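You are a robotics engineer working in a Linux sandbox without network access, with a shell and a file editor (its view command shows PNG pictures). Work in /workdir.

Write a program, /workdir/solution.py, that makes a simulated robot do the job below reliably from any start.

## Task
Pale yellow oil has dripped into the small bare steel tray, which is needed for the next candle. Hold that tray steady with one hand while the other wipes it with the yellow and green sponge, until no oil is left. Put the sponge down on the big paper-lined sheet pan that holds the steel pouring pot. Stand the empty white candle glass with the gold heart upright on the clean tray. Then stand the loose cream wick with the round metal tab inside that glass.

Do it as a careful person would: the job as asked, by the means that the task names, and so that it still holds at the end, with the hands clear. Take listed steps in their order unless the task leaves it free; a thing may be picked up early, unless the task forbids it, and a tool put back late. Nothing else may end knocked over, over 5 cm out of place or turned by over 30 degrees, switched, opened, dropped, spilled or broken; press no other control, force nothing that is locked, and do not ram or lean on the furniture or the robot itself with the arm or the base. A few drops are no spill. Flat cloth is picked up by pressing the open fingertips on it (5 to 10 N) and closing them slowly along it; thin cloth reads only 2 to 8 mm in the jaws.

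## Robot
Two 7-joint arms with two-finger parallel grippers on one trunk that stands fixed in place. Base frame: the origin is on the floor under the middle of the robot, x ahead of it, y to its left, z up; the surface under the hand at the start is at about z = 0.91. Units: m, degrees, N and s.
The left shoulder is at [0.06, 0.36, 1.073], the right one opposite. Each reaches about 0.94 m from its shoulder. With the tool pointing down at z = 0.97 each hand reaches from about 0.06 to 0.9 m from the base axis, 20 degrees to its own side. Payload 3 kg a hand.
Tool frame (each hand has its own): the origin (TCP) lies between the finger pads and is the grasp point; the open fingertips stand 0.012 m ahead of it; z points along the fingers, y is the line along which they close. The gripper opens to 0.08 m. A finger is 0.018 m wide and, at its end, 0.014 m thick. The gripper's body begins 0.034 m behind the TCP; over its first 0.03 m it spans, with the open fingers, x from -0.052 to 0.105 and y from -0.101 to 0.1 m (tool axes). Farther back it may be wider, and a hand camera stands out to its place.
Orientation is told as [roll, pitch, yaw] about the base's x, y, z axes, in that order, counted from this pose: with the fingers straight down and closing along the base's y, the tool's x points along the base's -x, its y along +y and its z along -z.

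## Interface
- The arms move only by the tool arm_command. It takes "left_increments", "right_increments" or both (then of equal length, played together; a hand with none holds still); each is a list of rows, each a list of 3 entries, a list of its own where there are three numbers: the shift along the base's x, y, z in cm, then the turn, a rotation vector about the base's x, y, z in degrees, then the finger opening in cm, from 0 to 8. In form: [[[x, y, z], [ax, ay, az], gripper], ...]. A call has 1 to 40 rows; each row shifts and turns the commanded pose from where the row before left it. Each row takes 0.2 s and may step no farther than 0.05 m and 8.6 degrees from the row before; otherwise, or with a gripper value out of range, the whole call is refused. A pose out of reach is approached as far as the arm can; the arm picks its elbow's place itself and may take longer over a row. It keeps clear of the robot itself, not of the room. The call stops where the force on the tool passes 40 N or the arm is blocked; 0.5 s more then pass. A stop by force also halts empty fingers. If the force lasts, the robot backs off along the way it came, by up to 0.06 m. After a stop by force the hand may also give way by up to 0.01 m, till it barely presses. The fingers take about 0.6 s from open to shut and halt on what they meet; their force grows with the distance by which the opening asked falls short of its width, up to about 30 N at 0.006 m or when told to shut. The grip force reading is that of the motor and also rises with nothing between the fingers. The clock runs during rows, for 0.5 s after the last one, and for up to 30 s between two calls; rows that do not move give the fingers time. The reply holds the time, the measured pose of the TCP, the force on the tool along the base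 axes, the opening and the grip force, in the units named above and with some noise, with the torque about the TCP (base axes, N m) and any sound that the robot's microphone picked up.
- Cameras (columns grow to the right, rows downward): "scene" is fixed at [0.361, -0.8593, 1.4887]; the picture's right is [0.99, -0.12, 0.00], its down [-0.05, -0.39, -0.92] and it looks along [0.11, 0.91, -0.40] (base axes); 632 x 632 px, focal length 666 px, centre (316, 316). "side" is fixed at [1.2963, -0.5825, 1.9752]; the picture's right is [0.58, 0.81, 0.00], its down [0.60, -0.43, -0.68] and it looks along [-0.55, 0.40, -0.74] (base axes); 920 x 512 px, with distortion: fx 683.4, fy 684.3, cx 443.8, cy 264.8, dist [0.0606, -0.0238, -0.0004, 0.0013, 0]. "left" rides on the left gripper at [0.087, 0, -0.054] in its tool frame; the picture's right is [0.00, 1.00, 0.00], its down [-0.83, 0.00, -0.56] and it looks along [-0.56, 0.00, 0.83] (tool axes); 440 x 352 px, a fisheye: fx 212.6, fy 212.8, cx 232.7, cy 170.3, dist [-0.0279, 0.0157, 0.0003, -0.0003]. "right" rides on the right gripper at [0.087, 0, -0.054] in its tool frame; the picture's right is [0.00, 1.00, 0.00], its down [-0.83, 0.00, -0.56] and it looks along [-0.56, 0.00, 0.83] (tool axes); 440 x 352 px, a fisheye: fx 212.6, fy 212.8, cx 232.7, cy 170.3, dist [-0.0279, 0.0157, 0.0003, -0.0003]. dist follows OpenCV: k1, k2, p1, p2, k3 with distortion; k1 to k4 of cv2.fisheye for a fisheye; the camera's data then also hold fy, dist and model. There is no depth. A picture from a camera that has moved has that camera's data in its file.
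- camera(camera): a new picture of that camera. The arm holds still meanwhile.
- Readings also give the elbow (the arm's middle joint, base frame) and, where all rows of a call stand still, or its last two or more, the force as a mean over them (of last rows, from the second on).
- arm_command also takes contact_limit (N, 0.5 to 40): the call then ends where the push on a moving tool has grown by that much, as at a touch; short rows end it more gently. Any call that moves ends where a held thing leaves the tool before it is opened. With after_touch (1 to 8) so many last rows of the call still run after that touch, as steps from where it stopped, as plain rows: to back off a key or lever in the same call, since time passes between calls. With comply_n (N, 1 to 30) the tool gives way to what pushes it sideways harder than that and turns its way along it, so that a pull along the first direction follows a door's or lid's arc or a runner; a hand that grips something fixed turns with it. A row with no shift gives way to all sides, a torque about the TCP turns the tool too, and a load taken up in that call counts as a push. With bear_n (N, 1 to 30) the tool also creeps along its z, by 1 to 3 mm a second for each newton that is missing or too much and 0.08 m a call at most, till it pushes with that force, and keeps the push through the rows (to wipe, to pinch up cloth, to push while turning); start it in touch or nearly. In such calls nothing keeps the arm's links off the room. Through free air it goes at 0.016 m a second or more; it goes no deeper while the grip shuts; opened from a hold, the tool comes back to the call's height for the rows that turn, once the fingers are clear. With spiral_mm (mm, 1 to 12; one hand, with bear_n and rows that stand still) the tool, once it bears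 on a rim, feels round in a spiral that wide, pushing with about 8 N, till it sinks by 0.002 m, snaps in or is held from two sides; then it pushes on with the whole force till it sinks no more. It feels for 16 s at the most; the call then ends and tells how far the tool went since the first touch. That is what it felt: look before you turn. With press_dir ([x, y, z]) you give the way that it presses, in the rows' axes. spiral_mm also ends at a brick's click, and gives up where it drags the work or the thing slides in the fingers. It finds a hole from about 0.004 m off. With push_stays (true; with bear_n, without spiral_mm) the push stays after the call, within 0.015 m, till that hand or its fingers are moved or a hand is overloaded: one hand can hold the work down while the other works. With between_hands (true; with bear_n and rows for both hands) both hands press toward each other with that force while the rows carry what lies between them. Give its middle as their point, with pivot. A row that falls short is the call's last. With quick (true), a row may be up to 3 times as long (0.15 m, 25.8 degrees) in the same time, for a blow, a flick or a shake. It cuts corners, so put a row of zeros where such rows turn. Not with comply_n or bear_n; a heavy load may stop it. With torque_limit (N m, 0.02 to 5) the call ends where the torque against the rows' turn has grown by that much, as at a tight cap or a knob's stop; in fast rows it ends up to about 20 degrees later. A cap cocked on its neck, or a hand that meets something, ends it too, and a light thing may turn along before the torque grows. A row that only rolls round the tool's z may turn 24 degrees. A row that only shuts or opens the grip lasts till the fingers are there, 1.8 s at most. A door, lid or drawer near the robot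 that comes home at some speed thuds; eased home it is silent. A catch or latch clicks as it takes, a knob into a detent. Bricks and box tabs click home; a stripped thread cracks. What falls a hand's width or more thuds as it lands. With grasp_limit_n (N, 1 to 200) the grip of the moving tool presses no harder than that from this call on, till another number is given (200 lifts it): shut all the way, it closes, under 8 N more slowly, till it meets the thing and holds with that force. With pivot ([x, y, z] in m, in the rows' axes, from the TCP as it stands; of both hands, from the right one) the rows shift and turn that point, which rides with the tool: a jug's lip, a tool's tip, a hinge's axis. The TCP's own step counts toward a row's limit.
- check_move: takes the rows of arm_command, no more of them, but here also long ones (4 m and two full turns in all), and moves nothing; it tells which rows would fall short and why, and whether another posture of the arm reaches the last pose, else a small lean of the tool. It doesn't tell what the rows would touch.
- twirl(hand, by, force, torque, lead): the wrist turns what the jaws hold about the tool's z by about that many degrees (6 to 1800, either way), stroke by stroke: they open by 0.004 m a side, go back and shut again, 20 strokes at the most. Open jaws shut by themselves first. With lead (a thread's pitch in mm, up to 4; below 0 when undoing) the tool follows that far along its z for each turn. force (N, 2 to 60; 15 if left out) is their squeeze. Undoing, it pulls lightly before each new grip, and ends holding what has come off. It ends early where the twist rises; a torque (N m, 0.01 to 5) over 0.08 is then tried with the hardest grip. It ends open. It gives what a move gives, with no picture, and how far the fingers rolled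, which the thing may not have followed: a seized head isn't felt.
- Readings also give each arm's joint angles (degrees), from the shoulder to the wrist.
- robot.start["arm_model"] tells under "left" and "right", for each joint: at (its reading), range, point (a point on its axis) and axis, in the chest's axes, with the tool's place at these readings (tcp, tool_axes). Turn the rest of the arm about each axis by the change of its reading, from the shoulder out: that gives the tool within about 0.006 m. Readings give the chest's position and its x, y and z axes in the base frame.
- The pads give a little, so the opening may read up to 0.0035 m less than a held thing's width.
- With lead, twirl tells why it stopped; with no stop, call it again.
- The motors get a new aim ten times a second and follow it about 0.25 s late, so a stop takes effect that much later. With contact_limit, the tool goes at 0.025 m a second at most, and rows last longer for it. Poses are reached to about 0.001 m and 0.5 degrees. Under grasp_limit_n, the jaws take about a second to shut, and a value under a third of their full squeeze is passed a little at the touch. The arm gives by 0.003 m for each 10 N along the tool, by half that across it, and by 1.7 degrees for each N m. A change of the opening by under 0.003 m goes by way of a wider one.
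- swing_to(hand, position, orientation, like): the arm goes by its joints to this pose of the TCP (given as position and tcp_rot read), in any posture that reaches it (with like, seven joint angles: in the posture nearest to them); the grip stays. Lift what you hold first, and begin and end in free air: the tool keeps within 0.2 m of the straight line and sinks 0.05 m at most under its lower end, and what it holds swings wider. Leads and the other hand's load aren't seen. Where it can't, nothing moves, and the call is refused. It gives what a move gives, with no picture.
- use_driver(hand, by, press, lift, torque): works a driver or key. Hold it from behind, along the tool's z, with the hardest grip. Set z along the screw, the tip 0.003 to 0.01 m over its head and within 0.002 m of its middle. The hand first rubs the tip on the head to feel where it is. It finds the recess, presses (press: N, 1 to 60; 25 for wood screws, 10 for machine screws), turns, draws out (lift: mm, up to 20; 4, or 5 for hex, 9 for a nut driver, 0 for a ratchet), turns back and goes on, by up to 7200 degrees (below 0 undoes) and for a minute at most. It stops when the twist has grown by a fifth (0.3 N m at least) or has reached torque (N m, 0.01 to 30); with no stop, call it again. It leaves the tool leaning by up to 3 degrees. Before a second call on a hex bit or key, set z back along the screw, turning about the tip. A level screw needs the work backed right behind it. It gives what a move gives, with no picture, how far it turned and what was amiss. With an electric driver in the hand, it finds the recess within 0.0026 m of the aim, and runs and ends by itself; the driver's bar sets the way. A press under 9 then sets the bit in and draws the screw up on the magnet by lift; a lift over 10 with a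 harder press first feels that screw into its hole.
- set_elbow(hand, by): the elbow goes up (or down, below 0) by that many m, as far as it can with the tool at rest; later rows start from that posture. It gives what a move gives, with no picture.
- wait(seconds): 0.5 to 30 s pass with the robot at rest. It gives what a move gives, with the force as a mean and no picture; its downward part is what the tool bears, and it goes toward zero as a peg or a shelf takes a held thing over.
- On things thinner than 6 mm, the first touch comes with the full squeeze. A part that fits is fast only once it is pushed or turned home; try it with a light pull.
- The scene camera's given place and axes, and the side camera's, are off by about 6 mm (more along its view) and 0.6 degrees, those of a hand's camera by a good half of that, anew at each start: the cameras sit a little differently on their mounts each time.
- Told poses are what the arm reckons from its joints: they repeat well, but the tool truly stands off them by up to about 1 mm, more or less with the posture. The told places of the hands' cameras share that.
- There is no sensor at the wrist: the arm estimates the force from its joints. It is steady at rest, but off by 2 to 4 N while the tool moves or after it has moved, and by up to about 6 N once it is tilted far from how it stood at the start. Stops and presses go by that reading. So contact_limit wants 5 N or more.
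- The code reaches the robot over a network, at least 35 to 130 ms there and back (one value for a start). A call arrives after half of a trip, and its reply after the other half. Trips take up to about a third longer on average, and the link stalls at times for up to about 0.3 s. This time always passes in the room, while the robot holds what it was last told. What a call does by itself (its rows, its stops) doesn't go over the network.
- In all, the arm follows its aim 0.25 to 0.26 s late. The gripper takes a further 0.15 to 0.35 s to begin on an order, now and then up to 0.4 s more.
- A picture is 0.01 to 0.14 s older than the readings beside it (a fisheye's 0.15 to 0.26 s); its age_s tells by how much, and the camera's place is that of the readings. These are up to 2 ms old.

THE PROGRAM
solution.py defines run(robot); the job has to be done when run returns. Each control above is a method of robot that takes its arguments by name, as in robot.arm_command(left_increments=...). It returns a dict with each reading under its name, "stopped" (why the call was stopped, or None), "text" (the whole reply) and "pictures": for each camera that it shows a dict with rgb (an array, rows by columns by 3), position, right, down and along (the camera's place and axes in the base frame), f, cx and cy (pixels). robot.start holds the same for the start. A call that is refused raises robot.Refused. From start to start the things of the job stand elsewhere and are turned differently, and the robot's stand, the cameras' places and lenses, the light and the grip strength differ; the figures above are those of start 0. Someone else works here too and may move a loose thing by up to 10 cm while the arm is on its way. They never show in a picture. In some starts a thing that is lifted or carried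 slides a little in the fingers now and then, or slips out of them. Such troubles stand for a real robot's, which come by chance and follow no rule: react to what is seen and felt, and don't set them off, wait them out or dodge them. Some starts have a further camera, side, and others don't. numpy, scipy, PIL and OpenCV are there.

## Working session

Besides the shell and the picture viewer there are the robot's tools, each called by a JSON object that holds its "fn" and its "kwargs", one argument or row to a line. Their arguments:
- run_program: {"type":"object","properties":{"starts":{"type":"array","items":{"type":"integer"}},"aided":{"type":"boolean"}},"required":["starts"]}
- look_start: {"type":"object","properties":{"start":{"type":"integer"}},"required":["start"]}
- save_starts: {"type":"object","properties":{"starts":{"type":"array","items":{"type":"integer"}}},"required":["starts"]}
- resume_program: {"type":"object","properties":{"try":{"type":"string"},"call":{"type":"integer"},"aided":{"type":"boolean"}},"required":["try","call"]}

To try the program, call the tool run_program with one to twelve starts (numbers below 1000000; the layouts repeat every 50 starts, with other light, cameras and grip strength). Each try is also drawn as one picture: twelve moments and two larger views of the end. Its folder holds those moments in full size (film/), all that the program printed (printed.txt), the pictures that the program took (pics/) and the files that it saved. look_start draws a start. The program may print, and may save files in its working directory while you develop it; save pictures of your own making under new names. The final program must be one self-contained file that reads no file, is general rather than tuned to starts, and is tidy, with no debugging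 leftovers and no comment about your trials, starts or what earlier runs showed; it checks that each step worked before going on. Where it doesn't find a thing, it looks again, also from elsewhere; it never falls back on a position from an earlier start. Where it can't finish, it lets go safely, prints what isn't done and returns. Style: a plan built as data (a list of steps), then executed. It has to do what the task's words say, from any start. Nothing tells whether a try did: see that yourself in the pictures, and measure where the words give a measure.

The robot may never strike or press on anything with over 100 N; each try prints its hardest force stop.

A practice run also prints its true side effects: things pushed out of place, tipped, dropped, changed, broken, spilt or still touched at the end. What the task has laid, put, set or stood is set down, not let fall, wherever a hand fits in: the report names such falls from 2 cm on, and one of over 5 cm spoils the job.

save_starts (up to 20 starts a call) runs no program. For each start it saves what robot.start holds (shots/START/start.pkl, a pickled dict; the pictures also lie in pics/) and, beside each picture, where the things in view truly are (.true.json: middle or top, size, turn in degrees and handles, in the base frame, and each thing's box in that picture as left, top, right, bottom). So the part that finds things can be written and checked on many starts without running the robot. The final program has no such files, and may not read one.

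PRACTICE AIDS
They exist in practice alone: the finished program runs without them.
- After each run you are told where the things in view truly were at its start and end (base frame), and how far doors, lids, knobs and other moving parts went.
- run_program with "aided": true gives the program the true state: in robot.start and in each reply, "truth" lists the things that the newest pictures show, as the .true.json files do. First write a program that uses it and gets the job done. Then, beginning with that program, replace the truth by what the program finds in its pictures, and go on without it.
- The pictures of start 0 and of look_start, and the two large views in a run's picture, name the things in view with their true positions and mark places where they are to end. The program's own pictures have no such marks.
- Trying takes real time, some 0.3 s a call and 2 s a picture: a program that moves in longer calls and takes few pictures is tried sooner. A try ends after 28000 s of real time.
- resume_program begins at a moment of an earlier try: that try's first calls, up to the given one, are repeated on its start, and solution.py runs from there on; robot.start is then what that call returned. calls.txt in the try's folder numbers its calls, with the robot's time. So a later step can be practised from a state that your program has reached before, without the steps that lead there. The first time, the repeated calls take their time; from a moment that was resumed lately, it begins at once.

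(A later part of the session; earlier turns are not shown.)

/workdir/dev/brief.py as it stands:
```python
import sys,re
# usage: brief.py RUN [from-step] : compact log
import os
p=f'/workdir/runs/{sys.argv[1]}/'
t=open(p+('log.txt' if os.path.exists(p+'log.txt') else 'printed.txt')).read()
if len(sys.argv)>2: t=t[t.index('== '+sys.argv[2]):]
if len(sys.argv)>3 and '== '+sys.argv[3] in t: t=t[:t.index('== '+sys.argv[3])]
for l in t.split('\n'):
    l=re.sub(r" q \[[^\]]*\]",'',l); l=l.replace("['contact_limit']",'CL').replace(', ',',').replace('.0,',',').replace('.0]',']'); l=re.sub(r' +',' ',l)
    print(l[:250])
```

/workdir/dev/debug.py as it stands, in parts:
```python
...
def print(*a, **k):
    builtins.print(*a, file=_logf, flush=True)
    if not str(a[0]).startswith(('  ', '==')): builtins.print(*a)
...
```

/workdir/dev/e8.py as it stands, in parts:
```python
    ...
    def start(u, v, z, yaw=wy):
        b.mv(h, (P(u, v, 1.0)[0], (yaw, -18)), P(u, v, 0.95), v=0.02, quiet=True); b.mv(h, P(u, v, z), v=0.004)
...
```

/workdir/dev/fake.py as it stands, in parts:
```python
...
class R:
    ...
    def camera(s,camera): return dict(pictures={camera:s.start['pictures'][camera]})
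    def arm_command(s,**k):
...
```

```bash
cd /workdir; cat src/b_view.py; cat dev/debug.py dev/mkresume.py dev/x_set.py
```

```text
# ---------------------------------------------------------------- pictures

WOOD = np.array([1.066, 0.745, 0.486])      # the table's red, green and blue, as shares of those of a light grey
BLUR = 0.002                                # a patch of colour looks so much larger on each side than it is


def ramp(values, low, high):
    """-1 at low, +1 at high, a straight line in between."""
    return np.clip(2 * (values - low) / (high - low) - 1, -1, 1).astype(np.float32)


def white_of(picture):
    """How a light grey looks to a hand's camera, judged by the wood that fills most of its view from high up."""
    rows, columns = picture['rgb'].shape[:2]
    middle = picture['rgb'][int(0.15 * rows):int(0.65 * rows), int(0.15 * columns):int(0.85 * columns)]
    colours = cv2.blur(middle.astype(np.float32), (5, 5)).reshape(-1, 3) + 4
    by_redness = colours[np.argsort(colours[:, 0] / colours[:, 1])]
    return by_redness[int(0.6 * len(colours)):int(0.9 * len(colours))].mean(0) / WOOD


def doubled(across, down):
    """A vector in the picture with its angle doubled, so that opposite directions count as the same."""
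    return np.stack([across ** 2 - down ** 2, 2 * across * down], -1)


def edge_directions(logs):
    """For each pixel the doubled direction across the edge there; its length nears 1 on a clear edge."""
    across, down = (cv2.Sobel(logs, -1, *order, scale=1 / 8) for order in ((1, 0), (0, 1)))
    strength = cv2.GaussianBlur((across ** 2 + down ** 2).sum(-1), (0, 0), 1.0)
    return cv2.GaussianBlur(doubled(across, down).sum(2), (0, 0), 1.0) / (strength[..., None] + 0.0008)


class View:
    """A picture of a hand's fisheye camera, with its colours counted from a known white."""

    def __init__(self, picture, white, hidden=()):
        self.position = np.array(picture['position'], float)
        self.axes = np.array([picture['right'], picture['down'], picture['along']], float)
        self.focal = np.array([picture['f'], picture.get('fy', picture['f'])], np.float32)
        self.centre = np.array([picture['cx'], picture['cy']], np.float32)
        self.lens = np.array(picture['dist'][:4], np.float32)
        rgb = cv2.GaussianBlur(picture['rgb'].astype(np.float32), (0, 0), 0.6)
        self.logs = np.log((rgb + 4) / white).astype(np.float32)
        self.clear = self._clear_part(rgb, hidden)
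        self.unburnt = self.clear * (rgb.max(-1) < 245)
        light = self.logs[..., 1]
        red = (self.logs[..., 0] - light) * (rgb.min(-1) < 235)
        yellow = (light - self.logs[..., 2]) * (rgb.min(-1) < 235)
        self.strand = np.dstack([self.logs[..., 2], red + yellow, self.clear])
        self.edges = edge_directions(self.logs) * self.clear[..., None]
        self.oil = (yellow - red) * self.unburnt
        self.grey = np.minimum(ramp(np.maximum(red, yellow), 0.32, 0.14),
                               np.maximum(ramp(light, -1.5, -1.0), -0.3)) * self.clear
        self.green = np.minimum(ramp(red, -0.02, -0.26), ramp(yellow, 0.0, 0.2)) * self.clear
        reddish = np.maximum(ramp(red, 0.06, 0.16), ramp(rgb[..., 0], 240, 250))        # in bright light the red clips
        self.paper = np.minimum(ramp(red / np.maximum(yellow, 0.05), 0.80, 0.62),
                                np.minimum(ramp(yellow, 0.2, 0.32), reddish)) * self.clear

    def _clear_part(self, rgb, hidden):
        """1 inside the lens's circle where no part of the robot is in the way, else 0."""
        rows, columns = np.indices(rgb.shape[:2])
        across = (columns - self.centre[0]) / self.focal[0]
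        down = (rows - self.centre[1]) / self.focal[1]
        clear = ((np.hypot(across, down) < 1.05) & (down < 0.67 - 0.3 * across ** 2)).astype(np.float32)
        return self._blank(clear, hidden)

    def _blank(self, layer, balls):
        angles = np.linspace(0, 2 * np.pi, 16)[:, None]
        for *centre, radius in balls:
            offset = np.array(centre) - self.position
            if offset @ self.axes[2] > radius:
                across = unit(np.cross(offset, self.axes[1]))
                ring = np.cos(angles) * across + np.sin(angles) * np.cross(unit(offset), across)
                cv2.fillConvexPoly(layer, self.project(centre + radius * ring).astype(np.int32), 0)
        return layer

    def ignore_lines_in(self, balls):
        self.strand[..., 2] = self._blank(self.strand[..., 2].copy(), balls)

    def project(self, points):
        local = ((np.asarray(points) - self.position) @ self.axes.T).astype(np.float32)
        off_axis = np.hypot(local[..., 0], local[..., 1]) + 1e-9
        angle = np.minimum(np.arctan2(off_axis, local[..., 2]), 1.6)
        a2, k = angle * angle, self.lens
        bent = angle * (1 + a2 * (k[0] + a2 * (k[1] + a2 * (k[2] + a2 * k[3]))))
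        return local[..., :2] * (bent / off_axis)[..., None] * self.focal + self.centre

    def read(self, layer, points):
        """The layer's values at a two-dimensional stack of points in the room; 0 outside the picture."""
        return cv2.remap(layer, self.project(points), None, cv2.INTER_LINEAR)


def seen(views, layer, points):
    """A layer's value at the points, as the mean over the views that show them."""
    total = sum(view.read(getattr(view, layer), points) for view in views)
    return total / np.maximum(sum(view.read(view.clear, points) for view in views), 1)


def stamp(points, yaw, step):
    """A square raster, with the points (u, v) turned by the yaw about its middle; its cells add up to 1."""
    reach = math.ceil(np.linalg.norm(points[:, :2], axis=1).max() / step)
    raster = np.zeros((2 * reach + 1,) * 2, np.float32)
    np.add.at(raster, tuple((np.rint(placed([0, 0, yaw], points)[:, :2] / step).astype(int) + reach).T), 1)
    return raster / len(points)


def sweep(raster, step, points, yaws):
    """For each yaw and each cell of the raster: its mean over the points (u, v) laid there."""
    return np.array([cv2.filter2D(raster, -1, stamp(points, yaw, step), borderType=cv2.BORDER_CONSTANT)
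                     for yaw in yaws])


def find_pattern(views, pattern, area, step, least):
    """Where a level pattern fits best, as (x, y, yaw), or None if it fits less well than least.

    The pattern is a list of (layer, weight, points); it looks the same after half a turn.
    """
    cells, yaws = grid(area, step), np.arange(0, 180, 6)
    scores = sum(weight * sweep(seen(views, layer, raised(cells, points[:, 2].mean())), step, points, yaws)
                 for layer, weight, points in pattern)
    turn, row, column = np.unravel_index(scores.argmax(), scores.shape)

    def score(flats):
        heights = flats[:, 3]       # the height allows for the camera's mount
        return sum(weight * seen(views, layer, placed(flats, points) + heights[:, None, None] * UP).mean(1)
                   for layer, weight, points in pattern) - 800 * heights ** 2

    flat, fit = maximise(score, [*cells[row, column], yaws[turn], 0], [step, step, 3, 0.006], 8, 80)
    find_pattern.fit = fit
    return flat[:3] if fit > least else None


def band(half, z, *offsets):
    """Outlines at these distances outside a rectangle (below 0: inside it)."""
    return np.vstack([outline(half + offset, z) for offset in offsets])


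# ---------------------------------------------------------------- finding the things

def find_sponge(views, area=WORK_AREA):
    half, top = SPONGE_HALF + BLUR, TABLE_Z + SPONGE_HEIGHT - 0.002
    return find_pattern(views, [('green', 0.5, band(half, top, -0.0015, -0.005, -0.009, -0.018)),
                                ('green', -0.5, band(half, top, 0.0015, 0.005, 0.009))], area, 0.005, 0.48)


def find_tray(views, area=WORK_AREA):
    half, rim = TRAY_HALF + BLUR, TABLE_Z + 0.009
    return find_pattern(views, [('grey', 0.5, band(half, rim, -0.0035, -0.0075, -0.0125, -0.025)),
                                ('grey', -0.5, band(half, rim, 0.0005, 0.0045, 0.0085, 0.015))], area, 0.006, 0.42)


def find_pan(views, area=WORK_AREA):
    """The pan is tan paper inside a steel rim."""
    table = band(PAN_HALF, TABLE_Z + 0.026, 0.006, 0.014)
    return find_pattern(views, [('grey', 0.3, band(PAN_HALF, TABLE_Z + 0.023, -0.002, -0.007, -0.012)),
                                ('paper', 0.2, band(PAPER_HALF, FLOOR_Z, -0.008, -0.04)),
                                ('grey', -0.3, table), ('paper', -0.2, table)], area, 0.008, 0.2)


def find_oil(views, tray):
    """The oily spots (u, v) on the tray's floor, and the share of the floor that could be judged."""
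    step = 0.002
    half = TRAY_FLOOR_HALF - 0.004
    cells = grid((-half[0], half[0], -half[1], half[1]), step)
    points = placed(tray, raised(cells, FLOOR_Z).reshape(-1, 3)).reshape(cells.shape[:2] + (3,))
    stain = np.full(cells.shape[:2], np.nan)
    for view in views:
        fair = cv2.erode(np.float32((view.read(view.unburnt, points) > 0.99) & (view.read(view.green, points) < -0.2)),
                         np.ones((5, 5)))
        if fair.mean() > 0.2:
            oil = view.read(view.oil, points)
            oil = cv2.GaussianBlur((oil - np.median(oil[fair > 0])) * fair, (0, 0), 1.5)
            stain = np.fmin(stain, np.where(fair > 0, oil, np.nan))     # a reflection shows in one view only
    count, labels = cv2.connectedComponents(np.uint8(stain > 0.06))
    patches = [k for k in range(1, count) if (labels == k).sum() >= 12 and stain[labels == k].max() > 0.1]
    find_oil.stain = stain
    return cells[np.isin(labels, patches)], float(np.isfinite(stain).mean())


def glass_fit(view, places, margin):
    """How well a white glass that stands on each of these places fits the picture."""
    away = unit(raised(places - view.position, 0))[:, None]
    foot, top, radius = GLASS_FOOT, GLASS_HEIGHT, GLASS_RADIUS + 0.001
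    rim, base, sides = np.arange(0, 360, 10), np.arange(120, 250, 20), np.linspace(foot, top, 7)[1:-1]
    angles = np.radians(np.r_[rim, base, 90 + 0 * sides, 270 + 0 * sides])[:, None]
    middle = places[:, None] + np.r_[top + 0 * rim, foot + 0 * base, sides, sides][:, None] * UP
    outward = np.cos(angles) * away + np.sin(angles) * np.cross(UP, away)
    inner, contour, outer = (middle + (radius + k * margin) * outward for k in (-1, 0, 1))
    onward = np.where(np.arange(len(angles))[:, None] < len(rim) + len(base), np.cross(UP, outward), UP)
    tangent = unit(view.project(contour + 0.002 * onward) - view.project(contour))
    aligned = -(view.read(view.edges, contour) * doubled(tangent[..., 0], tangent[..., 1])).sum(-1)
    step = np.tanh(np.abs(view.read(view.logs, inner) - view.read(view.logs, outer)).max(-1) / 0.25)
    grey = sum(view.read(view.grey, middle + share * radius * outward) for share in (0.35, 0.85)) / 2
    return (0.5 * aligned + 0.2 * step * view.read(view.clear, outer) + 0.3 * grey).mean(1)


def find_glass(views, area):
    """The (x, y) of the white glass, standing upright, or None."""
    def score(places, margin=0.002):
        return np.mean([glass_fit(view, places, margin) for view in views], 0)

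    cells = raised(grid(area, 0.004).reshape(-1, 2), FLOOR_Z)
    rough = np.concatenate([score(part, 0.003) for part in np.array_split(cells, len(cells) // 2000 + 1)])
    place, fit = maximise(lambda places: score(places) - 500 * (places[:, 2] - FLOOR_Z) ** 2,
                          cells[rough.argmax()], [0.004, 0.004, 0.004], 6)
    find_glass.fit = [fit, 100 * (place[2] - FLOOR_Z)]
    return place[:2] if fit > 0.7 else None


def glass_hang(view, centre, z):
    """How far below the height z the white wall of a glass with this axis ends, as seen from close by."""
    depths = np.arange(0.03, 0.11, 0.001)
    near_side = GLASS_RADIUS * heading(bearing(view.position - at_height(centre, 0)) + np.arange(-20, 21, 5))
    white = view.read(view.grey, at_height(centre, z) + near_side - depths[:, None, None] * UP).mean(1)
    return depths[np.cumsum(white).argmax()]


def is_cream(middle, *sides):
    """Whether a line is warm in colour, or at least warmer than a cool ground."""
    return middle[..., 1] > np.minimum(np.max(sides, 0)[..., 1] + 0.035, 0.05)


def strand_evidence(middle, *sides):
    """0 to 1 for a thin cream line on an even ground: paler than a coloured one, or warmer than a grey one."""
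    low, high = np.min(sides, 0), np.max(sides, 0)
    rise = middle - high - 0.25 * (high - low)
    contrast = np.maximum(rise[..., 0] * (low[..., 1] > 0.35), rise[..., 1] * (high[..., 1] < 0.4))
    even = np.clip((0.6 - (high - low)[..., 0]) / 0.3, 0, 1)
    return np.tanh(np.maximum(contrast, 0) / 0.15) * even * low[..., 2] * is_cream(middle, *sides)


def wick_fit(view, wicks):
    """How well each of a stack of wick frames fits the picture, from 0 to 1."""
    def shown(local):
        points = wicks.position[:, None] + np.einsum('nij,mj->nmi', wicks.axes, local)
        return view.project(points), np.linalg.norm(points - view.position, axis=-1, keepdims=True)

    def read(layer, pixels):
        return cv2.remap(layer, pixels.astype(np.float32), None, cv2.INTER_LINEAR)

    def bordered(pixels, normals):
        return (read(view.edges, pixels) * doubled(normals[..., 0], normals[..., 1])).sum(-1)

    line, distance = shown(wick_shape(np.r_[np.linspace(0.01, WICK_LENGTH - 0.003, 26), WICK_LENGTH + 0.005]))
    across, radius = unit(np.gradient(line, axis=1))[..., ::-1] * [1, -1], 0.0012 * view.focal[0] / distance
    samples = [read(view.strand, line + k * (radius + 2) * across) for k in (0, -1, 1, -1.8, 1.8)]
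    borders = np.minimum(*(bordered(line + k * (radius + 0.7) * across, across) for k in (-1, 1)))
    strand = 0.6 * strand_evidence(*samples) + 0.4 * np.maximum(borders, 0) * is_cream(*samples)
    edge, _ = shown(TAB_RADIUS * heading(np.arange(0, 360, 30)))
    outward = unit(edge - edge.mean(1, keepdims=True))
    step = np.abs(read(view.logs, edge - 1.2 * outward) - read(view.logs, edge + 2.0 * outward)).max(-1)
    tab = (np.tanh(step / 0.25) * read(view.clear, edge)).mean(1)
    return 0.75 * strand[:, :-1].mean(1) + 0.25 * tab - 0.06 * strand[:, -1]       # the last point is past the tip


def rim_balls(flat, half, z, radius):
    points = placed(flat, outline(half, z, radius))
    return np.c_[points, np.full(len(points), radius)]


def lying_wick_guesses(view, area, count=6):
    """The (x, y, yaw) and bow of the places where thin pale lines follow the wick's curve best."""
    step, pad = 0.0025, 32
    cells = raised(grid(area, step / 2), FLOOR_Z + 0.005)
    raster = view.read(view.strand, cells)
    raster[..., 2] *= np.linalg.norm((cells - view.position)[..., :2], axis=-1) < 0.3      # farther off it is too thin
    lines = []
    for direction in np.arange(8) * 22.5:
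        shift = np.rint(3 * heading(direction + 90)[:2]).astype(int)
        evidence = strand_evidence(raster, *(np.roll(raster, k * shift, (0, 1)) for k in (-1, 1, -2, 2)))
        lines.append(np.pad(cv2.dilate(np.float32(evidence), np.ones((3, 3)))[::2, ::2], pad))
    rows, columns = np.array(lines[0].shape) - 2 * pad
    shape, guesses = wick_shape(np.linspace(0.01, WICK_LENGTH - 0.003, 16)), []
    for bow in (-1, 1):
        for yaw in range(0, 360, 4):
            points = placed([0, 0, yaw], np.c_[shape[:, 2] - WICK_LENGTH / 2, bow * shape[:, 0], shape[:, 1]])
            total = np.zeros((rows, columns), np.float32)
            for (i, j), along in zip(np.rint(points[:, :2] / step).astype(int) + pad, np.gradient(points, axis=0)):
                total += lines[round(bearing(along) / 22.5) % 8][i:i + rows, j:j + columns]
            _, best, _, (column, row) = cv2.minMaxLoc(total)
            guesses.append((best, np.array([area[0] + row * step, area[2] + column * step, yaw]), bow))
    chosen = []
    for _, flat, bow in sorted(guesses, key=lambda guess: -guess[0]):
        if all(length(flat[:2] - other[:2]) > 0.02 or abs(wrap(flat[2] - other[2])) > 20 for other, _ in chosen):
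            chosen.append((flat, bow))
    return chosen[:count]


def only(frames):
    return Frame(frames.position[0], frames.axes[0])


def find_lying_wick(views, area, rims):
    """The frame of the wick where it lies on its side, or None. rims are balls over shiny edges that aren't it."""
    found = []
    for view in views:
        view.ignore_lines_in(rims)
        for flat, bow in lying_wick_guesses(view, area):
            flat, fit = maximise(lambda flats: wick_fit(view, lying_wicks(flats, bow)), flat, [0.007, 0.007, 3], 7, 250)
            found.append((fit, only(lying_wicks(flat[None], bow))))
    fit, wick = max(found, key=lambda entry: entry[0])
    find_lying_wick.fit = sorted([round(f[0], 2) for f in found])[::-1]
    return wick if fit > 0.58 else None


def find_wick_in_glass(views, glass):
    """The frame of the wick where it stands or leans in the glass, or None."""
    room, found = GLASS_RADIUS - TAB_RADIUS - 0.002, []
    guesses = np.random.default_rng(0).uniform([-room, -room, 0, 0, -0.005], [room, room, 360, 360, 0.005], (30000, 5))
    for wicks in (standing_wicks, leaning_wicks):
        def score(places):
            frames, heights = wicks(glass, places[:, :4]), places[:, 4]     # the height allows for the camera's mount
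            frames = Frame(frames.position + heights[:, None] * UP, frames.axes)
            fit = np.mean([wick_fit(view, frames) for view in views], 0)
            return fit - 50 * np.maximum(np.hypot(places[:, 0], places[:, 1]) - room, 0) - 400 * heights ** 2

        for guess in guesses[np.argsort(-score(guesses))[:6]]:
            place, fit = maximise(score, guess, [0.003, 0.003, 8, 25, 0.003], 8, 300)
            found.append((fit, only(wicks(glass, place[None, :4]))))
    fit, wick = max(found, key=lambda entry: entry[0])
    find_wick_in_glass.fit = [max(f[0] for f in found[:6]), max(f[0] for f in found[6:])]
    return wick if fit > 0.35 else None


def refit_wick(views, wick, along, turn):
    """The frame of a wick that is pinched at along, as the pictures show it, or None if they don't.

    It may have turned about its own axes by about turn. A shift is put down to the camera's mount, unless the wick
    has clearly slid through the jaws.
    """
    pivot, spread = wick_shape(along), np.r_[0.004, 0.004, 0.004, turn]

    def frames(changes):
        turns = turned(changes[:, 3:])
        return Frame(wick.position + (pivot + changes[:, :3] - turns @ pivot) @ wick.axes.T, wick.axes @ turns)

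    def score(changes):
        fit = np.mean([wick_fit(view, frames(changes)) for view in views], 0)
        return fit - 0.008 * ((changes / spread) ** 2).sum(1)

    change, fit = maximise(score, np.zeros(6), spread, rounds=9, count=1000)
    refit_wick.fit = np.r_[fit, 1000 * change[:3], change[3:]]
    change[:3] *= [0, 0, abs(change[2]) > 0.009]
    return only(frames(change[None])) if fit > 0.3 else None


def free_paper(views, pan, step):
    """A raster over the pan, and for each cell how far it is from anything that isn't bare paper."""
    cells = grid(around(pan, length(PAN_HALF)), step)
    offsets = cells - pan[:2]
    inside = ((np.abs(offsets @ heading(pan[2])[:2]) < PAPER_HALF[0])
              & (np.abs(offsets @ heading(pan[2] + 90)[:2]) < PAPER_HALF[1]))
    _, labels = cv2.connectedComponents(np.uint8(~inside | (seen(views, 'paper', raised(cells, FLOOR_Z)) < 0.1)))
    bare = (labels == 0) | (np.bincount(labels.ravel())[labels] < 3)        # specks are the picture's grain
    return cells, cv2.distanceTransform(np.uint8(bare), cv2.DIST_L2, 5) * step


# ---- development logging
import pickle, traceback, builtins
_logf = open('log.txt', 'w')
def print(*a, **k):
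    builtins.print(*a, file=_logf, flush=True)
    if not str(a[0]).startswith(('  ', '==')): builtins.print(*a)
LOG = dict(step='', looks=[], job=None, n=0)
def _r(v, k=3): return np.round(np.asarray(v, float), k).tolist()
def _truth(T):
    out = []
    for t in T or []:
        if 'centre' in t and t['name'] in ('sponge', 'drip tray', 'tabbed wick', 'candle glass'):
            out.append('%s%s y%s t%s' % (t['name'].split()[-1][:2], t['centre'], t.get('yaw', t.get('top_z')), t.get('tilt', '')))
    return ' '.join(out)
_play0 = Arms._play
def _play(self, tracks, rest, **o):
    try:
        return _play0(self, tracks, rest, **o)
    finally:
        L = self.readings
        for h, tr in tracks.items():
            if len(tr) > 1 or len(tracks) == 1:
                print('   %6.1f %s n%d' % (L['time_s'], h[0], len(tr) - 1), L[h + '_position'], _r(self.pose(h).angles, 0), 'e%.1f' % (1000 * length(self.pose(h).position - tr[-1].position)),
                      'F', L[h + '_wrist_force'], 'w', L[h + '_grip_width'], L[h + '_finger_force'], 'q', [int(q) for q in L[h + '_joint angles']], list(o)[:1] or '', (L['stopped'] or '').replace('the force on the tool changed by as much as was asked','touch').replace("; the commanded pose now lies on the row's line",''),
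                      [l for l in L['text'].split('\n') if 'sound' in l] or '')
Arms._play = _play
_view0 = Arms.view
def _view(self, hand, picture):
    v = _view0(self, hand, picture); v.n = len(LOG['looks'])
    p = {k: x for k, x in picture.items() if k != 'rgb'}; p['png'] = cv2.imencode('.png', picture['rgb'])[1]
    j = LOG['job']
    LOG['looks'].append(dict(hand=hand, pic=p, step=LOG['step'], load=dict(self.load), white=self.white, opening=dict(self.opening),
        readings={k: x for k, x in self.readings.items() if k not in ('pictures', 'arm_model')},
        job={k: (tuple(x) if isinstance(x, Frame) else x) for k, x in vars(j).items() if k in ('pan', 'tray', 'sponge', 'glass', 'wick', 'held_wick')}))
    return v
Arms.view = _view
def _show(x):
    if isinstance(x, Frame) and LOG['step'][:4] in ('hand', 'hang', 'stan'): return 'z%s' % _r(x.axes[:, 2], 3)
    if isinstance(x, Frame): return 'tab%s z%s x%s mid%s' % (_r(x.position, 4), _r(x.axes[:, 2], 2), _r(x.axes[:, 0], 2), _r(x.position + x.axes @ [0.004, 0, 0.0755], 4))
    if isinstance(x, tuple): return ' '.join(str(_show(y)) for y in x)
    if isinstance(x, np.ndarray): return _r(x, 4) if x.ndim == 1 else '%d pts %s' % (len(x), _r(x.mean(0)) if len(x) else '')
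    return x if x is None else round(x, 3)
def _logged(name, fitter):
    f = globals()[name]
    def g(views, *a, **k):
        out = f(views, *a, **k); globals()[name].__dict__.update(f.__dict__)
        fit = getattr(globals().get(fitter), 'fit', '')
        print('  >', name, [v.n for v in views], _show(out), 'fit', _r(fit, 2) if not isinstance(fit, str) else '', (' T' + str([(t['centre'], t['tilt']) for t in LOG['looks'][-1]['readings'].get('truth') or [] if t['name'] == 'tabbed wick'])) if name == 'refit_wick' else '')
        return out
    globals()[name] = g
for _n, _f in (('find_sponge', 'find_pattern'), ('find_tray', 'find_pattern'), ('find_pan', 'find_pattern'), ('find_oil', ''), ('find_glass', 'find_glass'), ('find_lying_wick', 'find_lying_wick'), ('refit_wick', 'refit_wick'), ('find_wick_in_glass', 'find_wick_in_glass')):
    _logged(_n, _f)
def _step(f):
    def g(job):
        LOG['step'] = f.__name__; print('== %s t=%.1f' % (f.__name__, job.arms.readings['time_s']), _truth(job.arms.readings.get('truth'))); return f(job)
    return g
PLAN = [s._replace(steps=[_step(f) for f in s.steps]) for s in PLAN]
ENDING = ENDING._replace(steps=[_step(f) for f in ENDING.steps])
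_init0 = Job.__init__
def _init(self, robot): _init0(self, robot); LOG['job'] = self
Job.__init__ = _init
_run0 = run
def run(robot):
    try: _run0(robot)
    except Exception: print(traceback.format_exc())
    finally:
        print('END t', LOG['job'].arms.readings['time_s']); pickle.dump(LOG['looks'], open('looks.pkl', 'wb'))
_hang1 = glass_hang
def glass_hang(*a):
    d = _hang1(*a); print('  > glass_hang', round(d, 3)); return d
"""mkresume.py RUN LOOK BODYFILE : builds solution.py that starts from the state at that look; prints the call number."""
from lib import *
import subprocess
run,k,body=sys.argv[1],int(sys.argv[2]),sys.argv[3]
l=looks(run)[k]
def lit(x):
    if x is None: return 'None'
    if isinstance(x,tuple): return 'Frame(%s, %s)'%(lit(x[0]),lit(x[1]))
    return 'np.array(%r)'%np.asarray(x).tolist()
src='''
def resumed(robot):
    robot.start['pictures'] = {h: robot.camera(camera=h)['pictures'][h] for h in HANDS}
    job = Job(robot)
    job.arms.white = {%s}
    job.arms.load, job.arms.opening = %r, %r
%s
    return job
'''%(', '.join('%r: %s'%(h,lit(w)) for h,w in l['white'].items()),l['load'],l['opening'],'\n'.join('    job.%s = %s'%(n,lit(x)) for n,x in l['job'].items()))
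open('/tmp/extra.py','w').write(src+open(body).read()+'\n_run0 = lambda robot: body(resumed(robot))\n')
subprocess.run(['/workdir/build.sh','/tmp/extra.py'])
t=l['readings']['time_s']
print([c for c in open(f'/workdir/runs/{run}/calls.txt').read().split('\n') if f' {t:.1f} s' in c], l['step'])
def body(job):
    stand_wick_in_glass(job)
    print('T', _truth(job.arms.readings.get('truth')))
    check_wick_in_glass(job)
    print('T', _truth(job.arms.readings.get('truth')))
    print(carry_out(job, PLAN[-1]))
    print('T', _truth(job.arms.readings.get('truth')))
```

```bash
cd /workdir; ls runs/064_start228; python dev/brief.py 064_start228 take_wick | head -60; cat runs/064_start228/calls.txt | cut -c1-150 | sed -n 55,100p
```

```text
calls.txt
film
film.png
log.txt
looks.pkl
pics
printed.txt
solution.py
== take_wick_out_of_glass t=90.3 
== take_wick t=90.3 
 93.2 r n9 [0.7552,-0.0808,1.0358] [-14,-3,-0] e0.8 F [0.4,-0.7,-0.2] w 0.0235 0.0 
 93.2 l n5 [0.38,0.5006,1.2196] [-45,0,0] e0.7 F [0.6,0.3,-0.3] w 0.0737 0.1 
 > find_lying_wick [17] tab[0.7252,-0.077,0.9215] z[1,-0.03,-0.05] x[-0.03,-0.99,-0.16] mid[0.8004,-0.0829,0.917] fit [0.85,0.85,0.55,0.53,0.44,0.43] 
 94.8 r n3 [0.754,-0.0837,0.963] [-14,-3,0] e1.5 F [1.1,0.9,1.8] w 0.0235 0.1 
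 97.7 r n12 [0.7531,-0.0831,0.9263] [-14,-3,0] e8.3 F [0,-1.1,2.1] w 0.0235 0.0 CL stopped in row 12 (right hand): touch,as far along as the tool got 
 98.5 r n1 [0.753,-0.0831,0.9264] [-14,-3,0] e0.5 F [0.2,-0.4,1.5] w 0.0235 0.1 
stand the wick in the glass: the right hand didn't close on the wick
 103.3 r n6 [0.7525,-0.0839,1.0399] [-14,-3,0] e0.5 F [0.6,-1.6,-1.4] w 0.024 0.1 
== take_wick_out_of_glass t=103.3 
== take_wick t=103.3 
 104.3 r n1 [0.7527,-0.0829,1.0362] [-14,-3,0] e0.5 F [0.4,-0.3,-0.1] w 0.024 0.1 
 104.3 l n1 [0.3797,0.5006,1.2196] [-45,0,0] e0.8 F [1,0.2,-0.5] w 0.0737 0.0 
 > find_lying_wick [18] None fit [0.31,0.27,0.18,0.17,0.17,0.15] 
 106.4 r n5 [0.7174,-0.0901,1.15] [10,5,0] e0.6 F [-0.4,1,-0.4] w 0.024 0.1 
 106.4 l n1 [0.3801,0.4994,1.2209] [-45,-0,-0] e1.1 F [0.3,0.9,-0.4] w 0.0737 0.0 
 > find_lying_wick [19] None fit [0.39,0.37,0.34,0.33,0.29,0.24] 
 108.9 r n3 [0.64,-0.1492,1.1494] [10,5,-0] e1.0 F [0.3,1,-0.6] w 0.024 0.1 
 108.9 l n1 [0.38,0.5003,1.2195] [-45,0,0] e0.6 F [0.5,0.4,0.6] w 0.0737 0.1 
 > find_lying_wick [20] None fit [0.36,0.35,0.33,0.24,0.22,0.22] 
 111.8 r n6 [0.6191,0.0824,1.1504] [10,5,0] e0.9 F [0.2,0.2,1.2] w 0.024 0.0 
 111.8 l n1 [0.38,0.4996,1.2203] [-45,0,0] e0.5 F [0,0.2,-0.3] w 0.0737 0.1 
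 > find_lying_wick [21] None fit [0.41,0.39,0.37,0.37,0.35,0.35] 
 115.3 r n9 [0.4198,-0.1999,1.1507] [10,5,0] e0.7 F [0.2,0.9,1.1] w 0.024 0.0 
 115.3 l n1 [0.38,0.4999,1.2203] [-45,0,-0] e0.3 F [0.5,1.3,-0.6] w 0.0737 0.0 
 > find_lying_wick [22] None fit [0.34,0.29,0.29,0.29,0.29,0.25] 
 118.4 r n8 [0.4204,0.101,1.1502] [10,5,-0] e1.1 F [0.7,-0.8,-0.2] w 0.024 0.1 
 118.4 l n1 [0.3802,0.5007,1.2193] [-45,-0,0] e1.0 F [0.3,0.6,0] w 0.0737 0.0 
 > find_lying_wick [23] None fit [0.31,0.31,0.31,0.29,0.19,0.19] 
 122.2 r n10 [0.7338,-0.0842,1.0898] [50,5,-0] e1.3 F [0.9,1.4,0.2] w 0.024 0.0 
 122.2 l n1 [0.3799,0.4994,1.2204] [-45,0,-0] e0.7 F [0.9,-0.5,-0.1] w 0.0737 0.0 
 > find_lying_wick [24] None fit [0.28,0.28,0.28,0.28,0.27,0.26] 
 124.5 r n3 [0.6391,-0.1492,1.0904] [50,5,0] e1.3 F [0.7,0.8,0.5] w 0.024 0.1 
 124.5 l n1 [0.3797,0.4997,1.2202] [-45,0,0] e0.5 F [-0.6,0.5,-0.4] w 0.0737 0.1 
 > find_lying_wick [25] None fit [0.4,0.31,0.28,0.25,0.17,0.17] 
 127.7 r n7 [0.6364,0.0964,1.0888] [50,5,0] e1.4 F [0.5,0.4,0.6] w 0.024 0.1 
 127.7 l n1 [0.3801,0.5006,1.2199] [-45,0,-0] e0.6 F [0.5,-0.2,0.3] w 0.0737 0.0 
 > find_lying_wick [26] None fit [0.38,0.37,0.36,0.36,0.32,0.29] 
 131.4 r n10 [0.4199,-0.2,1.0903] [50,5,0] e0.3 F [0.7,2,0.1] w 0.024 0.0 
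 131.4 l n1 [0.3801,0.5001,1.2201] [-45,-0,0] e0.2 F [-0.1,0.5,-0.9] w 0.0737 0.0 
 > find_lying_wick [27] None fit [0.31,0.3,0.27,0.26,0.25,0.19] 
 134.7 r n8 [0.4202,0.1003,1.0899] [50,5,0] e0.4 F [0.7,-0.2,-0.6] w 0.024 0.1 
 134.7 l n1 [0.3802,0.5003,1.2201] [-45,0,-0] e0.4 F [0.7,0.5,0.8] w 0.0737 0.0 
 > find_lying_wick [28] None fit [0.32,0.31,0.27,0.24,0.23,0.19] 
stand the wick in the glass: the wick can't be seen
== take_wick_out_of_glass t=134.7 
== take_wick t=134.7 
 138.4 r n10 [0.7531,-0.0839,1.0358] [-14,-3,-0] e0.7 F [0.8,0.4,-0.4] w 0.024 0.1 
 138.4 l n1 [0.3803,0.5,1.2202] [-45,0,-0] e0.4 F [1.4,-0.2,0.4] w 0.0737 0.1 
 > find_lying_wick [29] None fit [0.4,0.37,0.37,0.35,0.35,0.33] 
 140.6 r n5 [0.717,-0.0899,1.1514] [10,5,0] e1.6 F [1.1,0.8,1.1] w 0.024 0.1 
 140.6 l n1 [0.3793,0.4992,1.2196] [-45,0,-0] e1.1 F [0.4,-0.2,0.5] w 0.0737 0.0 
 > find_lying_wick [30] None fit [0.39,0.37,0.33,0.3,0.29,0.24] 
 143.0 r n3 [0.6403,-0.1498,1.1491] [10,5,-0] e1.0 F [-0.3,-0.2,0.1] w 0.024 0.0 
 143.0 l n1 [0.3801,0.5001,1.2202] [-45,-0,0] e0.2 F [0.7,-0.5,-0.1] w 0.0737 0.0 
 > find_lying_wick [31] None fit [0.35,0.28,0.28,0.28,0.23,0.22] 
 146.0 r n6 [0.6186,0.0827,1.1499] [10,5,0] e0.5 F [0.9,0.3,0.5] w 0.024 0.1 
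 146.0 l n1 [0.3802,0.5,1.2197] [-45,-0,0] e0.4 F [0.9,-0.2,0.1] w 0.0737 0.1 
 > find_lying_wick [32] None fit [0.39,0.35,0.33,0.32,0.32,0.24] 
55 90.3 s arm_command
56 90.4 s camera
57 93.2 s arm_command
58 93.3 s camera
59 94.8 s arm_command
60 97.7 s arm_command
61 98.5 s arm_command
62 100.1 s arm_command
63 101.5 s arm_command
64 103.3 s arm_command
65 104.3 s arm_command
66 104.3 s camera
67 106.4 s arm_command
68 106.5 s camera
69 108.9 s arm_command
70 108.9 s camera
71 111.8 s arm_command
72 111.9 s camera
73 115.3 s arm_command
74 115.3 s camera
75 118.4 s arm_command
76 118.5 s camera
77 122.2 s arm_command
78 122.3 s camera
79 124.5 s arm_command
80 124.6 s camera
81 127.7 s arm_command
82 127.8 s camera
83 131.4 s arm_command
84 131.5 s camera
85 134.7 s arm_command
86 134.8 s camera
87 138.4 s arm_command
88 138.5 s camera
89 140.6 s arm_command
90 140.7 s camera
91 143.0 s arm_command
92 143.1 s camera
93 146.0 s arm_command
94 146.1 s camera
95 149.4 s arm_command
96 149.5 s camera
97 152.7 s arm_command
98 152.8 s camera
99 156.3 s arm_command
100 156.4 s camera
```

```bash
cd /workdir; cat > solution.py <<'EOF'
import cv2, numpy as np
def run(robot):
    def show(r, tag):
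        print(tag, r['time_s'], r['right_position'], r['right_grip_width'], r['right_finger_force'], r['right_wrist_force'], r['stopped'], [(t['centre'], t.get('tilt')) for t in r.get('truth') or [] if t['name']=='tabbed wick'])
    def pic(n):
        r = robot.camera(camera='right'); show(r, n)
        cv2.imwrite(n+'.png', r['pictures']['right']['rgb'][..., ::-1])
    show(robot.start, 'start')
    pic('p0')
    z = [[0,0,0],[0,0,0]]
    show(robot.arm_command(right_increments=[z+[0]]*2), 'closed')
    pic('p1')
    show(robot.arm_command(right_increments=[z+[0]]*2), 'closed2')
    show(robot.arm_command(right_increments=[[[0,0,1.7],[0,0,0],0]]*3), 'lifted')
    pic('p2')
    show(robot.arm_command(right_increments=[z+[2.4]]*3), 'opened')
    pic('p3')
    show(robot.arm_command(right_increments=[z+[0]]*3), 'closed')
    pic('p4')
    show(robot.arm_command(right_increments=[z+[8]]*4), 'opened')
    pic('p5')
EOF
grep -h -A6 "== take_wick t" runs/06*_start*/log.txt | grep -c . ; for f in runs/059_start*/log.txt runs/064_start*/log.txt; do echo $f $(awk '/== take_wick t/{f=1} /== hand_wick_over/{if(f){print prev; exit}} {prev=$0}' $f | grep -o "w 0.0[0-9]* [0-9.]*"); done
```

```text
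143
runs/059_start104/log.txt w 0.0013 44.9
runs/059_start116/log.txt w 0.0015 22.1
runs/059_start127/log.txt w 0.0013 38.7
runs/059_start133/log.txt w 0.0015 24.4
runs/059_start134/log.txt w 0.0015 24.2
runs/059_start152/log.txt w 0.0014 29.6
runs/059_start156/log.txt w 0.0014 29.5
runs/059_start164/log.txt w 0.0015 43.3
runs/064_start206/log.txt w 0.0015 34.8
runs/064_start209/log.txt w 0.0016 20.5
runs/064_start211/log.txt w 0.0013 44.8
runs/064_start213/log.txt w 0.0014 31.8
runs/064_start215/log.txt w 0.0013 36.8
runs/064_start217/log.txt w 0.0018 4.5
runs/064_start219/log.txt w 0.0014 28.0
runs/064_start222/log.txt w 0.0013 45.2
runs/064_start226/log.txt w 0.0014 37.3
runs/064_start228/log.txt
runs/064_start231/log.txt w 0.0014 29.4
runs/064_start235/log.txt w 0.0021 0.3
```

{"fn": "resume_program", "kwargs": {
  "try": "064_start228",
  "call": 61,
  "aided": true
}}

```text
start 228: the program crashed; ended at 99 s after 1 calls; force stops 0; side effects: liner a is still touched; picture: runs/065_start228/film.png
truly, at the start (base frame, m): sponge middle [0.467, -0.154, 0.926]; drip tray middle [0.454, 0.12, 0.915], turned 126.0 degrees; front sheet pan top [0.785, -0.074, 0.912], turned -91.0 degrees; candle glass middle [0.766, -0.009, 0.956], turned -91.0 degrees; drip tray top [0.452, 0.118, 0.912], turned 126.0 degrees; tabbed wick middle [0.799, -0.077, 0.918], turned -91.0 degrees; curled label strip middle [0.682, 0.031, 0.927], turned -91.0 degrees; candle glass middle [0.768, 0.093, 0.956], turned -91.0 degrees; kitchen scale tare button middle [0.644, 0.465, 0.929], slid to -0.0 (shut 0.0, open 0.002); label drawer middle [0.537, 0.28, 0.829], slid to 0.0 (shut 0.0, open 0.3)
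truly, at the end (base frame, m): sponge middle [0.704, -0.147, 0.929]; drip tray middle [0.454, 0.12, 0.915], turned 126.0 degrees; front sheet pan top [0.785, -0.074, 0.912], turned -91.0 degrees; candle glass middle [0.458, 0.127, 0.957], turned -80.0 degrees; drip tray top [0.452, 0.118, 0.912], turned 126.0 degrees; tabbed wick middle [0.799, -0.077, 0.918], turned -91.0 degrees; sheet pan middle [0.785, -0.074, 0.923], turned -91.0 degrees; parchment liner middle [0.794, -0.074, 0.914], its own corners [[0.64, 0.137, 0.913], [0.635, -0.281, 0.913], [0.939, -0.263, 0.932], [0.943, 0.111, 0.93]], 100% lying open; stirring stick middle [0.788, -0.192, 0.914], turned -2.0 degrees; curled label strip middle [0.682, 0.031, 0.927], turned -91.0 degrees; stirring stick middle [0.79, -0.244, 0.914], turned -3.0 degrees; beaker middle [0.884, -0.186, 0.947], turned 95.0 degrees; pouring pot middle [0.869, 0.03, 0.972], turned 89.0 degrees; candle glass middle [0.768, 0.093, 0.956], turned -91.0 degrees; beaker middle [0.888, -0.243, 0.947], turned 95.0 degrees; beaker middle [1.071, -0.235, 0.947], turned -138.0 degrees
truly, parts that move: kitchen scale tare button slides from 0 (shut) to 2 (open) mm: -0 at the start, -0 to -0 on the way, -0 at the end; label drawer slides from 0 (shut) to 300 (open) mm: 0 at the start, 0 to 0 on the way, 0 at the end; tool drawer slides from 0 (shut) to 300 (open) mm: 0 at the start, 0 to 0 on the way, 0 at the end
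start 98.5 [0.753, -0.0829, 0.9263] 0.0235 0.0 [0.2, -0.4, 1.5] None [([0.799, -0.077, 0.918], 93)]
Traceback (most recent call last):
  File "solution.py", line 9, in run
    pic('p0')
    ~~~^^^^^^
  File "solution.py", line 6, in pic
    r = robot.camera(camera='right'); show(r, n)
                                      ~~~~^^^^^^
  File "solution.py", line 4, in show
    print(tag, r['time_s'], r['right_position'], r['right_grip_width'], r['right_finger_force'], r['right_wrist_force'], r['stopped'], [(t['centre'], t.get('tilt')) for t in r.get('truth') or [] if t['name']=='tabbed wick'])
               ~^^^^^^^^^^
KeyError: 'time_s'
```

```bash
cd /workdir; sed -i "s/r = robot.camera(camera='right'); show(r, n)/r = robot.camera(camera='right'); print(n, [(t['centre'], t.get('tilt')) for t in r.get('truth') or [] if t['name']=='tabbed wick'])/" solution.py; python dev/brief.py 064_start235 take_wick hang_wick_over_glass | cut -c1-170;  python dev/brief.py 064_start217 take_wick hang_wick_over_glass | cut -c1-170
```

```text
== take_wick_out_of_glass t=107.4 
== take_wick t=107.4 
 110.2 r n8 [0.75,-0.0798,1.036] [-13,-3,0] e0.2 F [1,0.5,-0.4] w 0.0241 0.0 
 110.2 l n5 [0.3804,0.5,1.22] [-45,-0,-0] e0.4 F [-1.3,-0.6,-1.9] w 0.0737 0.0 
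 > find_lying_wick [20] tab[0.7226,-0.0739,0.9215] z[1,-0,-0.05] x[-0.01,-0.99,-0.16] mid[0.798,-0.078,0.917] fit [0.81,0.81,0.6,0.6,0.56,0.42] 
 111.9 r n3 [0.7502,-0.0793,0.9624] [-13,-3,-0] e0.5 F [0.1,-0.2,0.2] w 0.0241 0.1 
 114.8 r n12 [0.7505,-0.0795,0.9269] [-12,-3,-0] e8.9 F [0.4,0.4,0.3] w 0.0241 0.0 CL stopped in row 11 (right hand): touch,as far along as the tool got 
 115.6 r n1 [0.7505,-0.0794,0.9269] [-13,-3,-0] e0.5 F [0.5,-0.7,-0.1] w 0.0241 0.0 
 122.7 r n3 [0.7501,-0.0789,0.9763] [-12,-3,0] e0.8 F [-0.7,0,-1.3] w 0.0021 0.3 
== hand_wick_over t=122.7 
 126.5 r n14 [0.4791,-0.1202,1.0599] [63,-45,-0] e0.9 F [0.6,2,0.5] w 0.0019 4.4 
 126.5 l n12 [0.4991,0.0462,1.2102] [-104,-52,12] e0.6 F [-1.6,-0.9,-0.8] w 0.0399 0.1 
 127.9 l n3 [0.5491,0.003,1.1568] [-104,-52,12] e0.7 F [-2.1,0.7,0.7] w 0.0399 0.1 
 129.5 l n3 [0.4502,0.0099,1.1444] [-104,-52,12] e0.5 F [-1.6,0.9,1.2] w 0.0399 0.1 
 > refit_wick [21,22] z[0.163,0.79,0.591] fit [0.38,-1.9,4.74,2.82,-1.58,0.43,7.11] T[]
 132.2 l n7 [0.5015,-0.0312,1.1188] [-91,-53,2] e1.1 F [-1.9,1.1,0.5] w 0.0399 0.0 
 136.1 r n3 [0.4639,-0.1507,1.095] [63,-45,0] e1.1 F [1.8,2.3,-0.4] w 0.0302 0.1 

== take_wick_out_of_glass t=85.0 
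== take_wick t=85.0 
 87.8 r n8 [0.7501,-0.0818,1.0358] [-13,-3,0] e0.2 F [-0.5,-0.2,-1.3] w 0.0242 0.0 
 87.8 l n5 [0.3801,0.5003,1.2203] [-45,-0,-0] e0.4 F [0.1,1.3,0.8] w 0.04 0.2 
 > find_lying_wick [17] tab[0.7202,-0.0745,0.9215] z[1,-0.03,-0.05] x[-0.04,-0.99,-0.16] mid[0.7954,-0.0808,0.917] fit [0.78,0.78,0.55,0.52,0.42,0.41] 
 89.5 r n3 [0.7476,-0.0803,0.9627] [-14,-3,0] e1.0 F [-0.3,-0.3,-1.1] w 0.0242 0.1 
 92.4 r n12 [0.7483,-0.0817,0.9258] [-14,-3,-0] e7.8 F [0,-1.3,0.1] w 0.0242 0.0 CL stopped in row 12 (right hand): touch,as far along as the tool got 
 93.2 r n1 [0.7479,-0.081,0.9261] [-14,-3,0] e0.2 F [0.2,-1.4,-2.2] w 0.0242 0.1 
 100.2 r n3 [0.7474,-0.0807,0.9762] [-14,-3,0] e0.6 F [-0.8,0.5,-1.2] w 0.0018 4.5 
== hand_wick_over t=100.2 
 103.8 r n14 [0.4797,-0.1203,1.0596] [63,-45,-0] e0.6 F [0.2,-1.1,0.1] w 0.0018 4.0 
 103.8 l n12 [0.4981,0.0453,1.211] [-104,-52,12] e1.4 F [1.1,0.1,0.4] w 0.04 0.0 
 105.1 l n3 [0.5505,0.0025,1.1562] [-104,-52,12] e1.4 F [-0.9,-0.3,1.8] w 0.04 0.0 
 106.7 l n3 [0.4502,0.0106,1.1454] [-103,-52,12] e1.4 F [0,-1.4,1.7] w 0.04 0.1 
 > refit_wick [18,19] z[0.156,0.781,0.605] fit [0.37,2.29,-2.16,3.83,-0.68,-0.04,6.24] T[]
 109.2 l n7 [0.5015,-0.0337,1.1188] [-94,-53,4] e0.9 F [-1,-1.2,1.4] w 0.04 0.1 
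 113.2 r n3 [0.4639,-0.1521,1.0944] [63,-45,-0] e1.0 F [-1.1,0.9,-0.9] w 0.0301 0.0 
```

{"fn": "resume_program", "kwargs": {
  "try": "064_start228",
  "call": 61,
  "aided": true
}}

```text
start 228: the program ran to its end; ended at 109 s after 12 calls; force stops 0; side effects: none; picture: runs/066_start228/film.png
truly, at the start (base frame, m): sponge middle [0.467, -0.154, 0.926]; drip tray middle [0.454, 0.12, 0.915], turned 126.0 degrees; front sheet pan top [0.785, -0.074, 0.912], turned -91.0 degrees; candle glass middle [0.766, -0.009, 0.956], turned -91.0 degrees; drip tray top [0.452, 0.118, 0.912], turned 126.0 degrees; tabbed wick middle [0.799, -0.077, 0.918], turned -91.0 degrees; curled label strip middle [0.682, 0.031, 0.927], turned -91.0 degrees; candle glass middle [0.768, 0.093, 0.956], turned -91.0 degrees; kitchen scale tare button middle [0.644, 0.465, 0.929], slid to -0.0 (shut 0.0, open 0.002); label drawer middle [0.537, 0.28, 0.829], slid to 0.0 (shut 0.0, open 0.3)
truly, at the end (base frame, m): sponge middle [0.704, -0.148, 0.929]; drip tray middle [0.454, 0.12, 0.915], turned 126.0 degrees; front sheet pan top [0.785, -0.074, 0.912], turned -91.0 degrees; candle glass middle [0.458, 0.127, 0.957], turned -80.0 degrees; tabbed wick middle [0.799, -0.081, 0.918], turned -91.0 degrees; sheet pan middle [0.785, -0.074, 0.923], turned -91.0 degrees; parchment liner middle [0.794, -0.074, 0.914], its own corners [[0.64, 0.137, 0.913], [0.636, -0.281, 0.913], [0.939, -0.263, 0.932], [0.943, 0.111, 0.93]], 100% lying open; stirring stick middle [0.786, -0.192, 0.914], turned -2.0 degrees; curled label strip middle [0.682, 0.031, 0.927], turned -91.0 degrees; beaker middle [0.884, -0.186, 0.947], turned 95.0 degrees; pouring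 pot middle [0.869, 0.03, 0.972], turned 89.0 degrees; stirring stick middle [0.79, -0.244, 0.913], turned -3.0 degrees; candle glass middle [0.768, 0.093, 0.956], turned -91.0 degrees; beaker middle [0.888, -0.243, 0.947], turned 95.0 degrees; beaker middle [1.071, -0.235, 0.947], turned -138.0 degrees; beaker middle [1.074, -0.277, 0.947], turned -105.0 degrees
truly, parts that move: kitchen scale tare button slides from 0 (shut) to 2 (open) mm: -0 at the start, -0 to -0 on the way, -0 at the end; label drawer slides from 0 (shut) to 300 (open) mm: 0 at the start, 0 to 0 on the way, 0 at the end
start 98.5 [0.753, -0.0829, 0.9263] 0.0235 0.0 [0.2, -0.4, 1.5] None [([0.799, -0.077, 0.918], 93)]
p0 [([0.799, -0.077, 0.918], 93)]
closed 100.2 [0.7521, -0.0837, 0.9262] 0.0013 35.0 [-0.3, 0.1, -0.3] None [([0.798, -0.083, 0.919], 92)]
p1 [([0.798, -0.083, 0.919], 92)]
closed2 101.3 [0.7521, -0.0837, 0.9263] 0.0013 35.1 [-0.1, 0.2, -0.7] None [([0.798, -0.083, 0.919], 92)]
lifted 102.5 [0.7526, -0.0836, 0.9781] 0.0013 35.2 [0.7, 0.6, -0.3] None [([0.798, -0.082, 0.971], 92)]
p2 [([0.798, -0.082, 0.97], 92)]
opened 104.4 [0.7526, -0.0836, 0.9779] 0.0244 0.1 [0.3, 0.4, -0.5] None [([0.799, -0.081, 0.918], 93)]
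p3 [([0.799, -0.081, 0.918], 93)]
closed 106.1 [0.7526, -0.0836, 0.9779] 0.0 24.1 [0.3, 1.2, -1.0] None [([0.799, -0.081, 0.918], 93)]
p4 [([0.799, -0.081, 0.918], 93)]
opened 108.6 [0.7526, -0.0836, 0.9779] 0.0799 0.0 [0.3, 0.5, -0.7] None [([0.799, -0.081, 0.918], 93)]
p5 [([0.799, -0.081, 0.918], 93)]
```

```bash
cd /workdir; cat > solution.py <<'EOF'
import cv2, numpy as np
def run(robot):
    print(robot.start['text'])
    print(robot.start['stopped'], [(t['centre'], t.get('tilt')) for t in robot.start.get('truth') or [] if t['name']=='tabbed wick'])
    r = robot.camera(camera='right')
    cv2.imwrite('p.png', r['pictures']['right']['rgb'][..., ::-1])
    z = [[0,0,0],[0,0,0]]
    print(robot.arm_command(right_increments=[z+[0]]*2)['text'])
EOF
grep -n " 11[5-9]\.\| 12[0-3]\." runs/064_start235/calls.txt; grep -n " 9[2-9]\.\| 100\." runs/064_start217/calls.txt
```

```text
70:70 115.6 s arm_command
71:71 121.4 s arm_command
72:72 122.7 s arm_command
60:60 92.4 s arm_command
61:61 93.2 s arm_command
62:62 99.0 s arm_command
63:63 100.2 s arm_command
```

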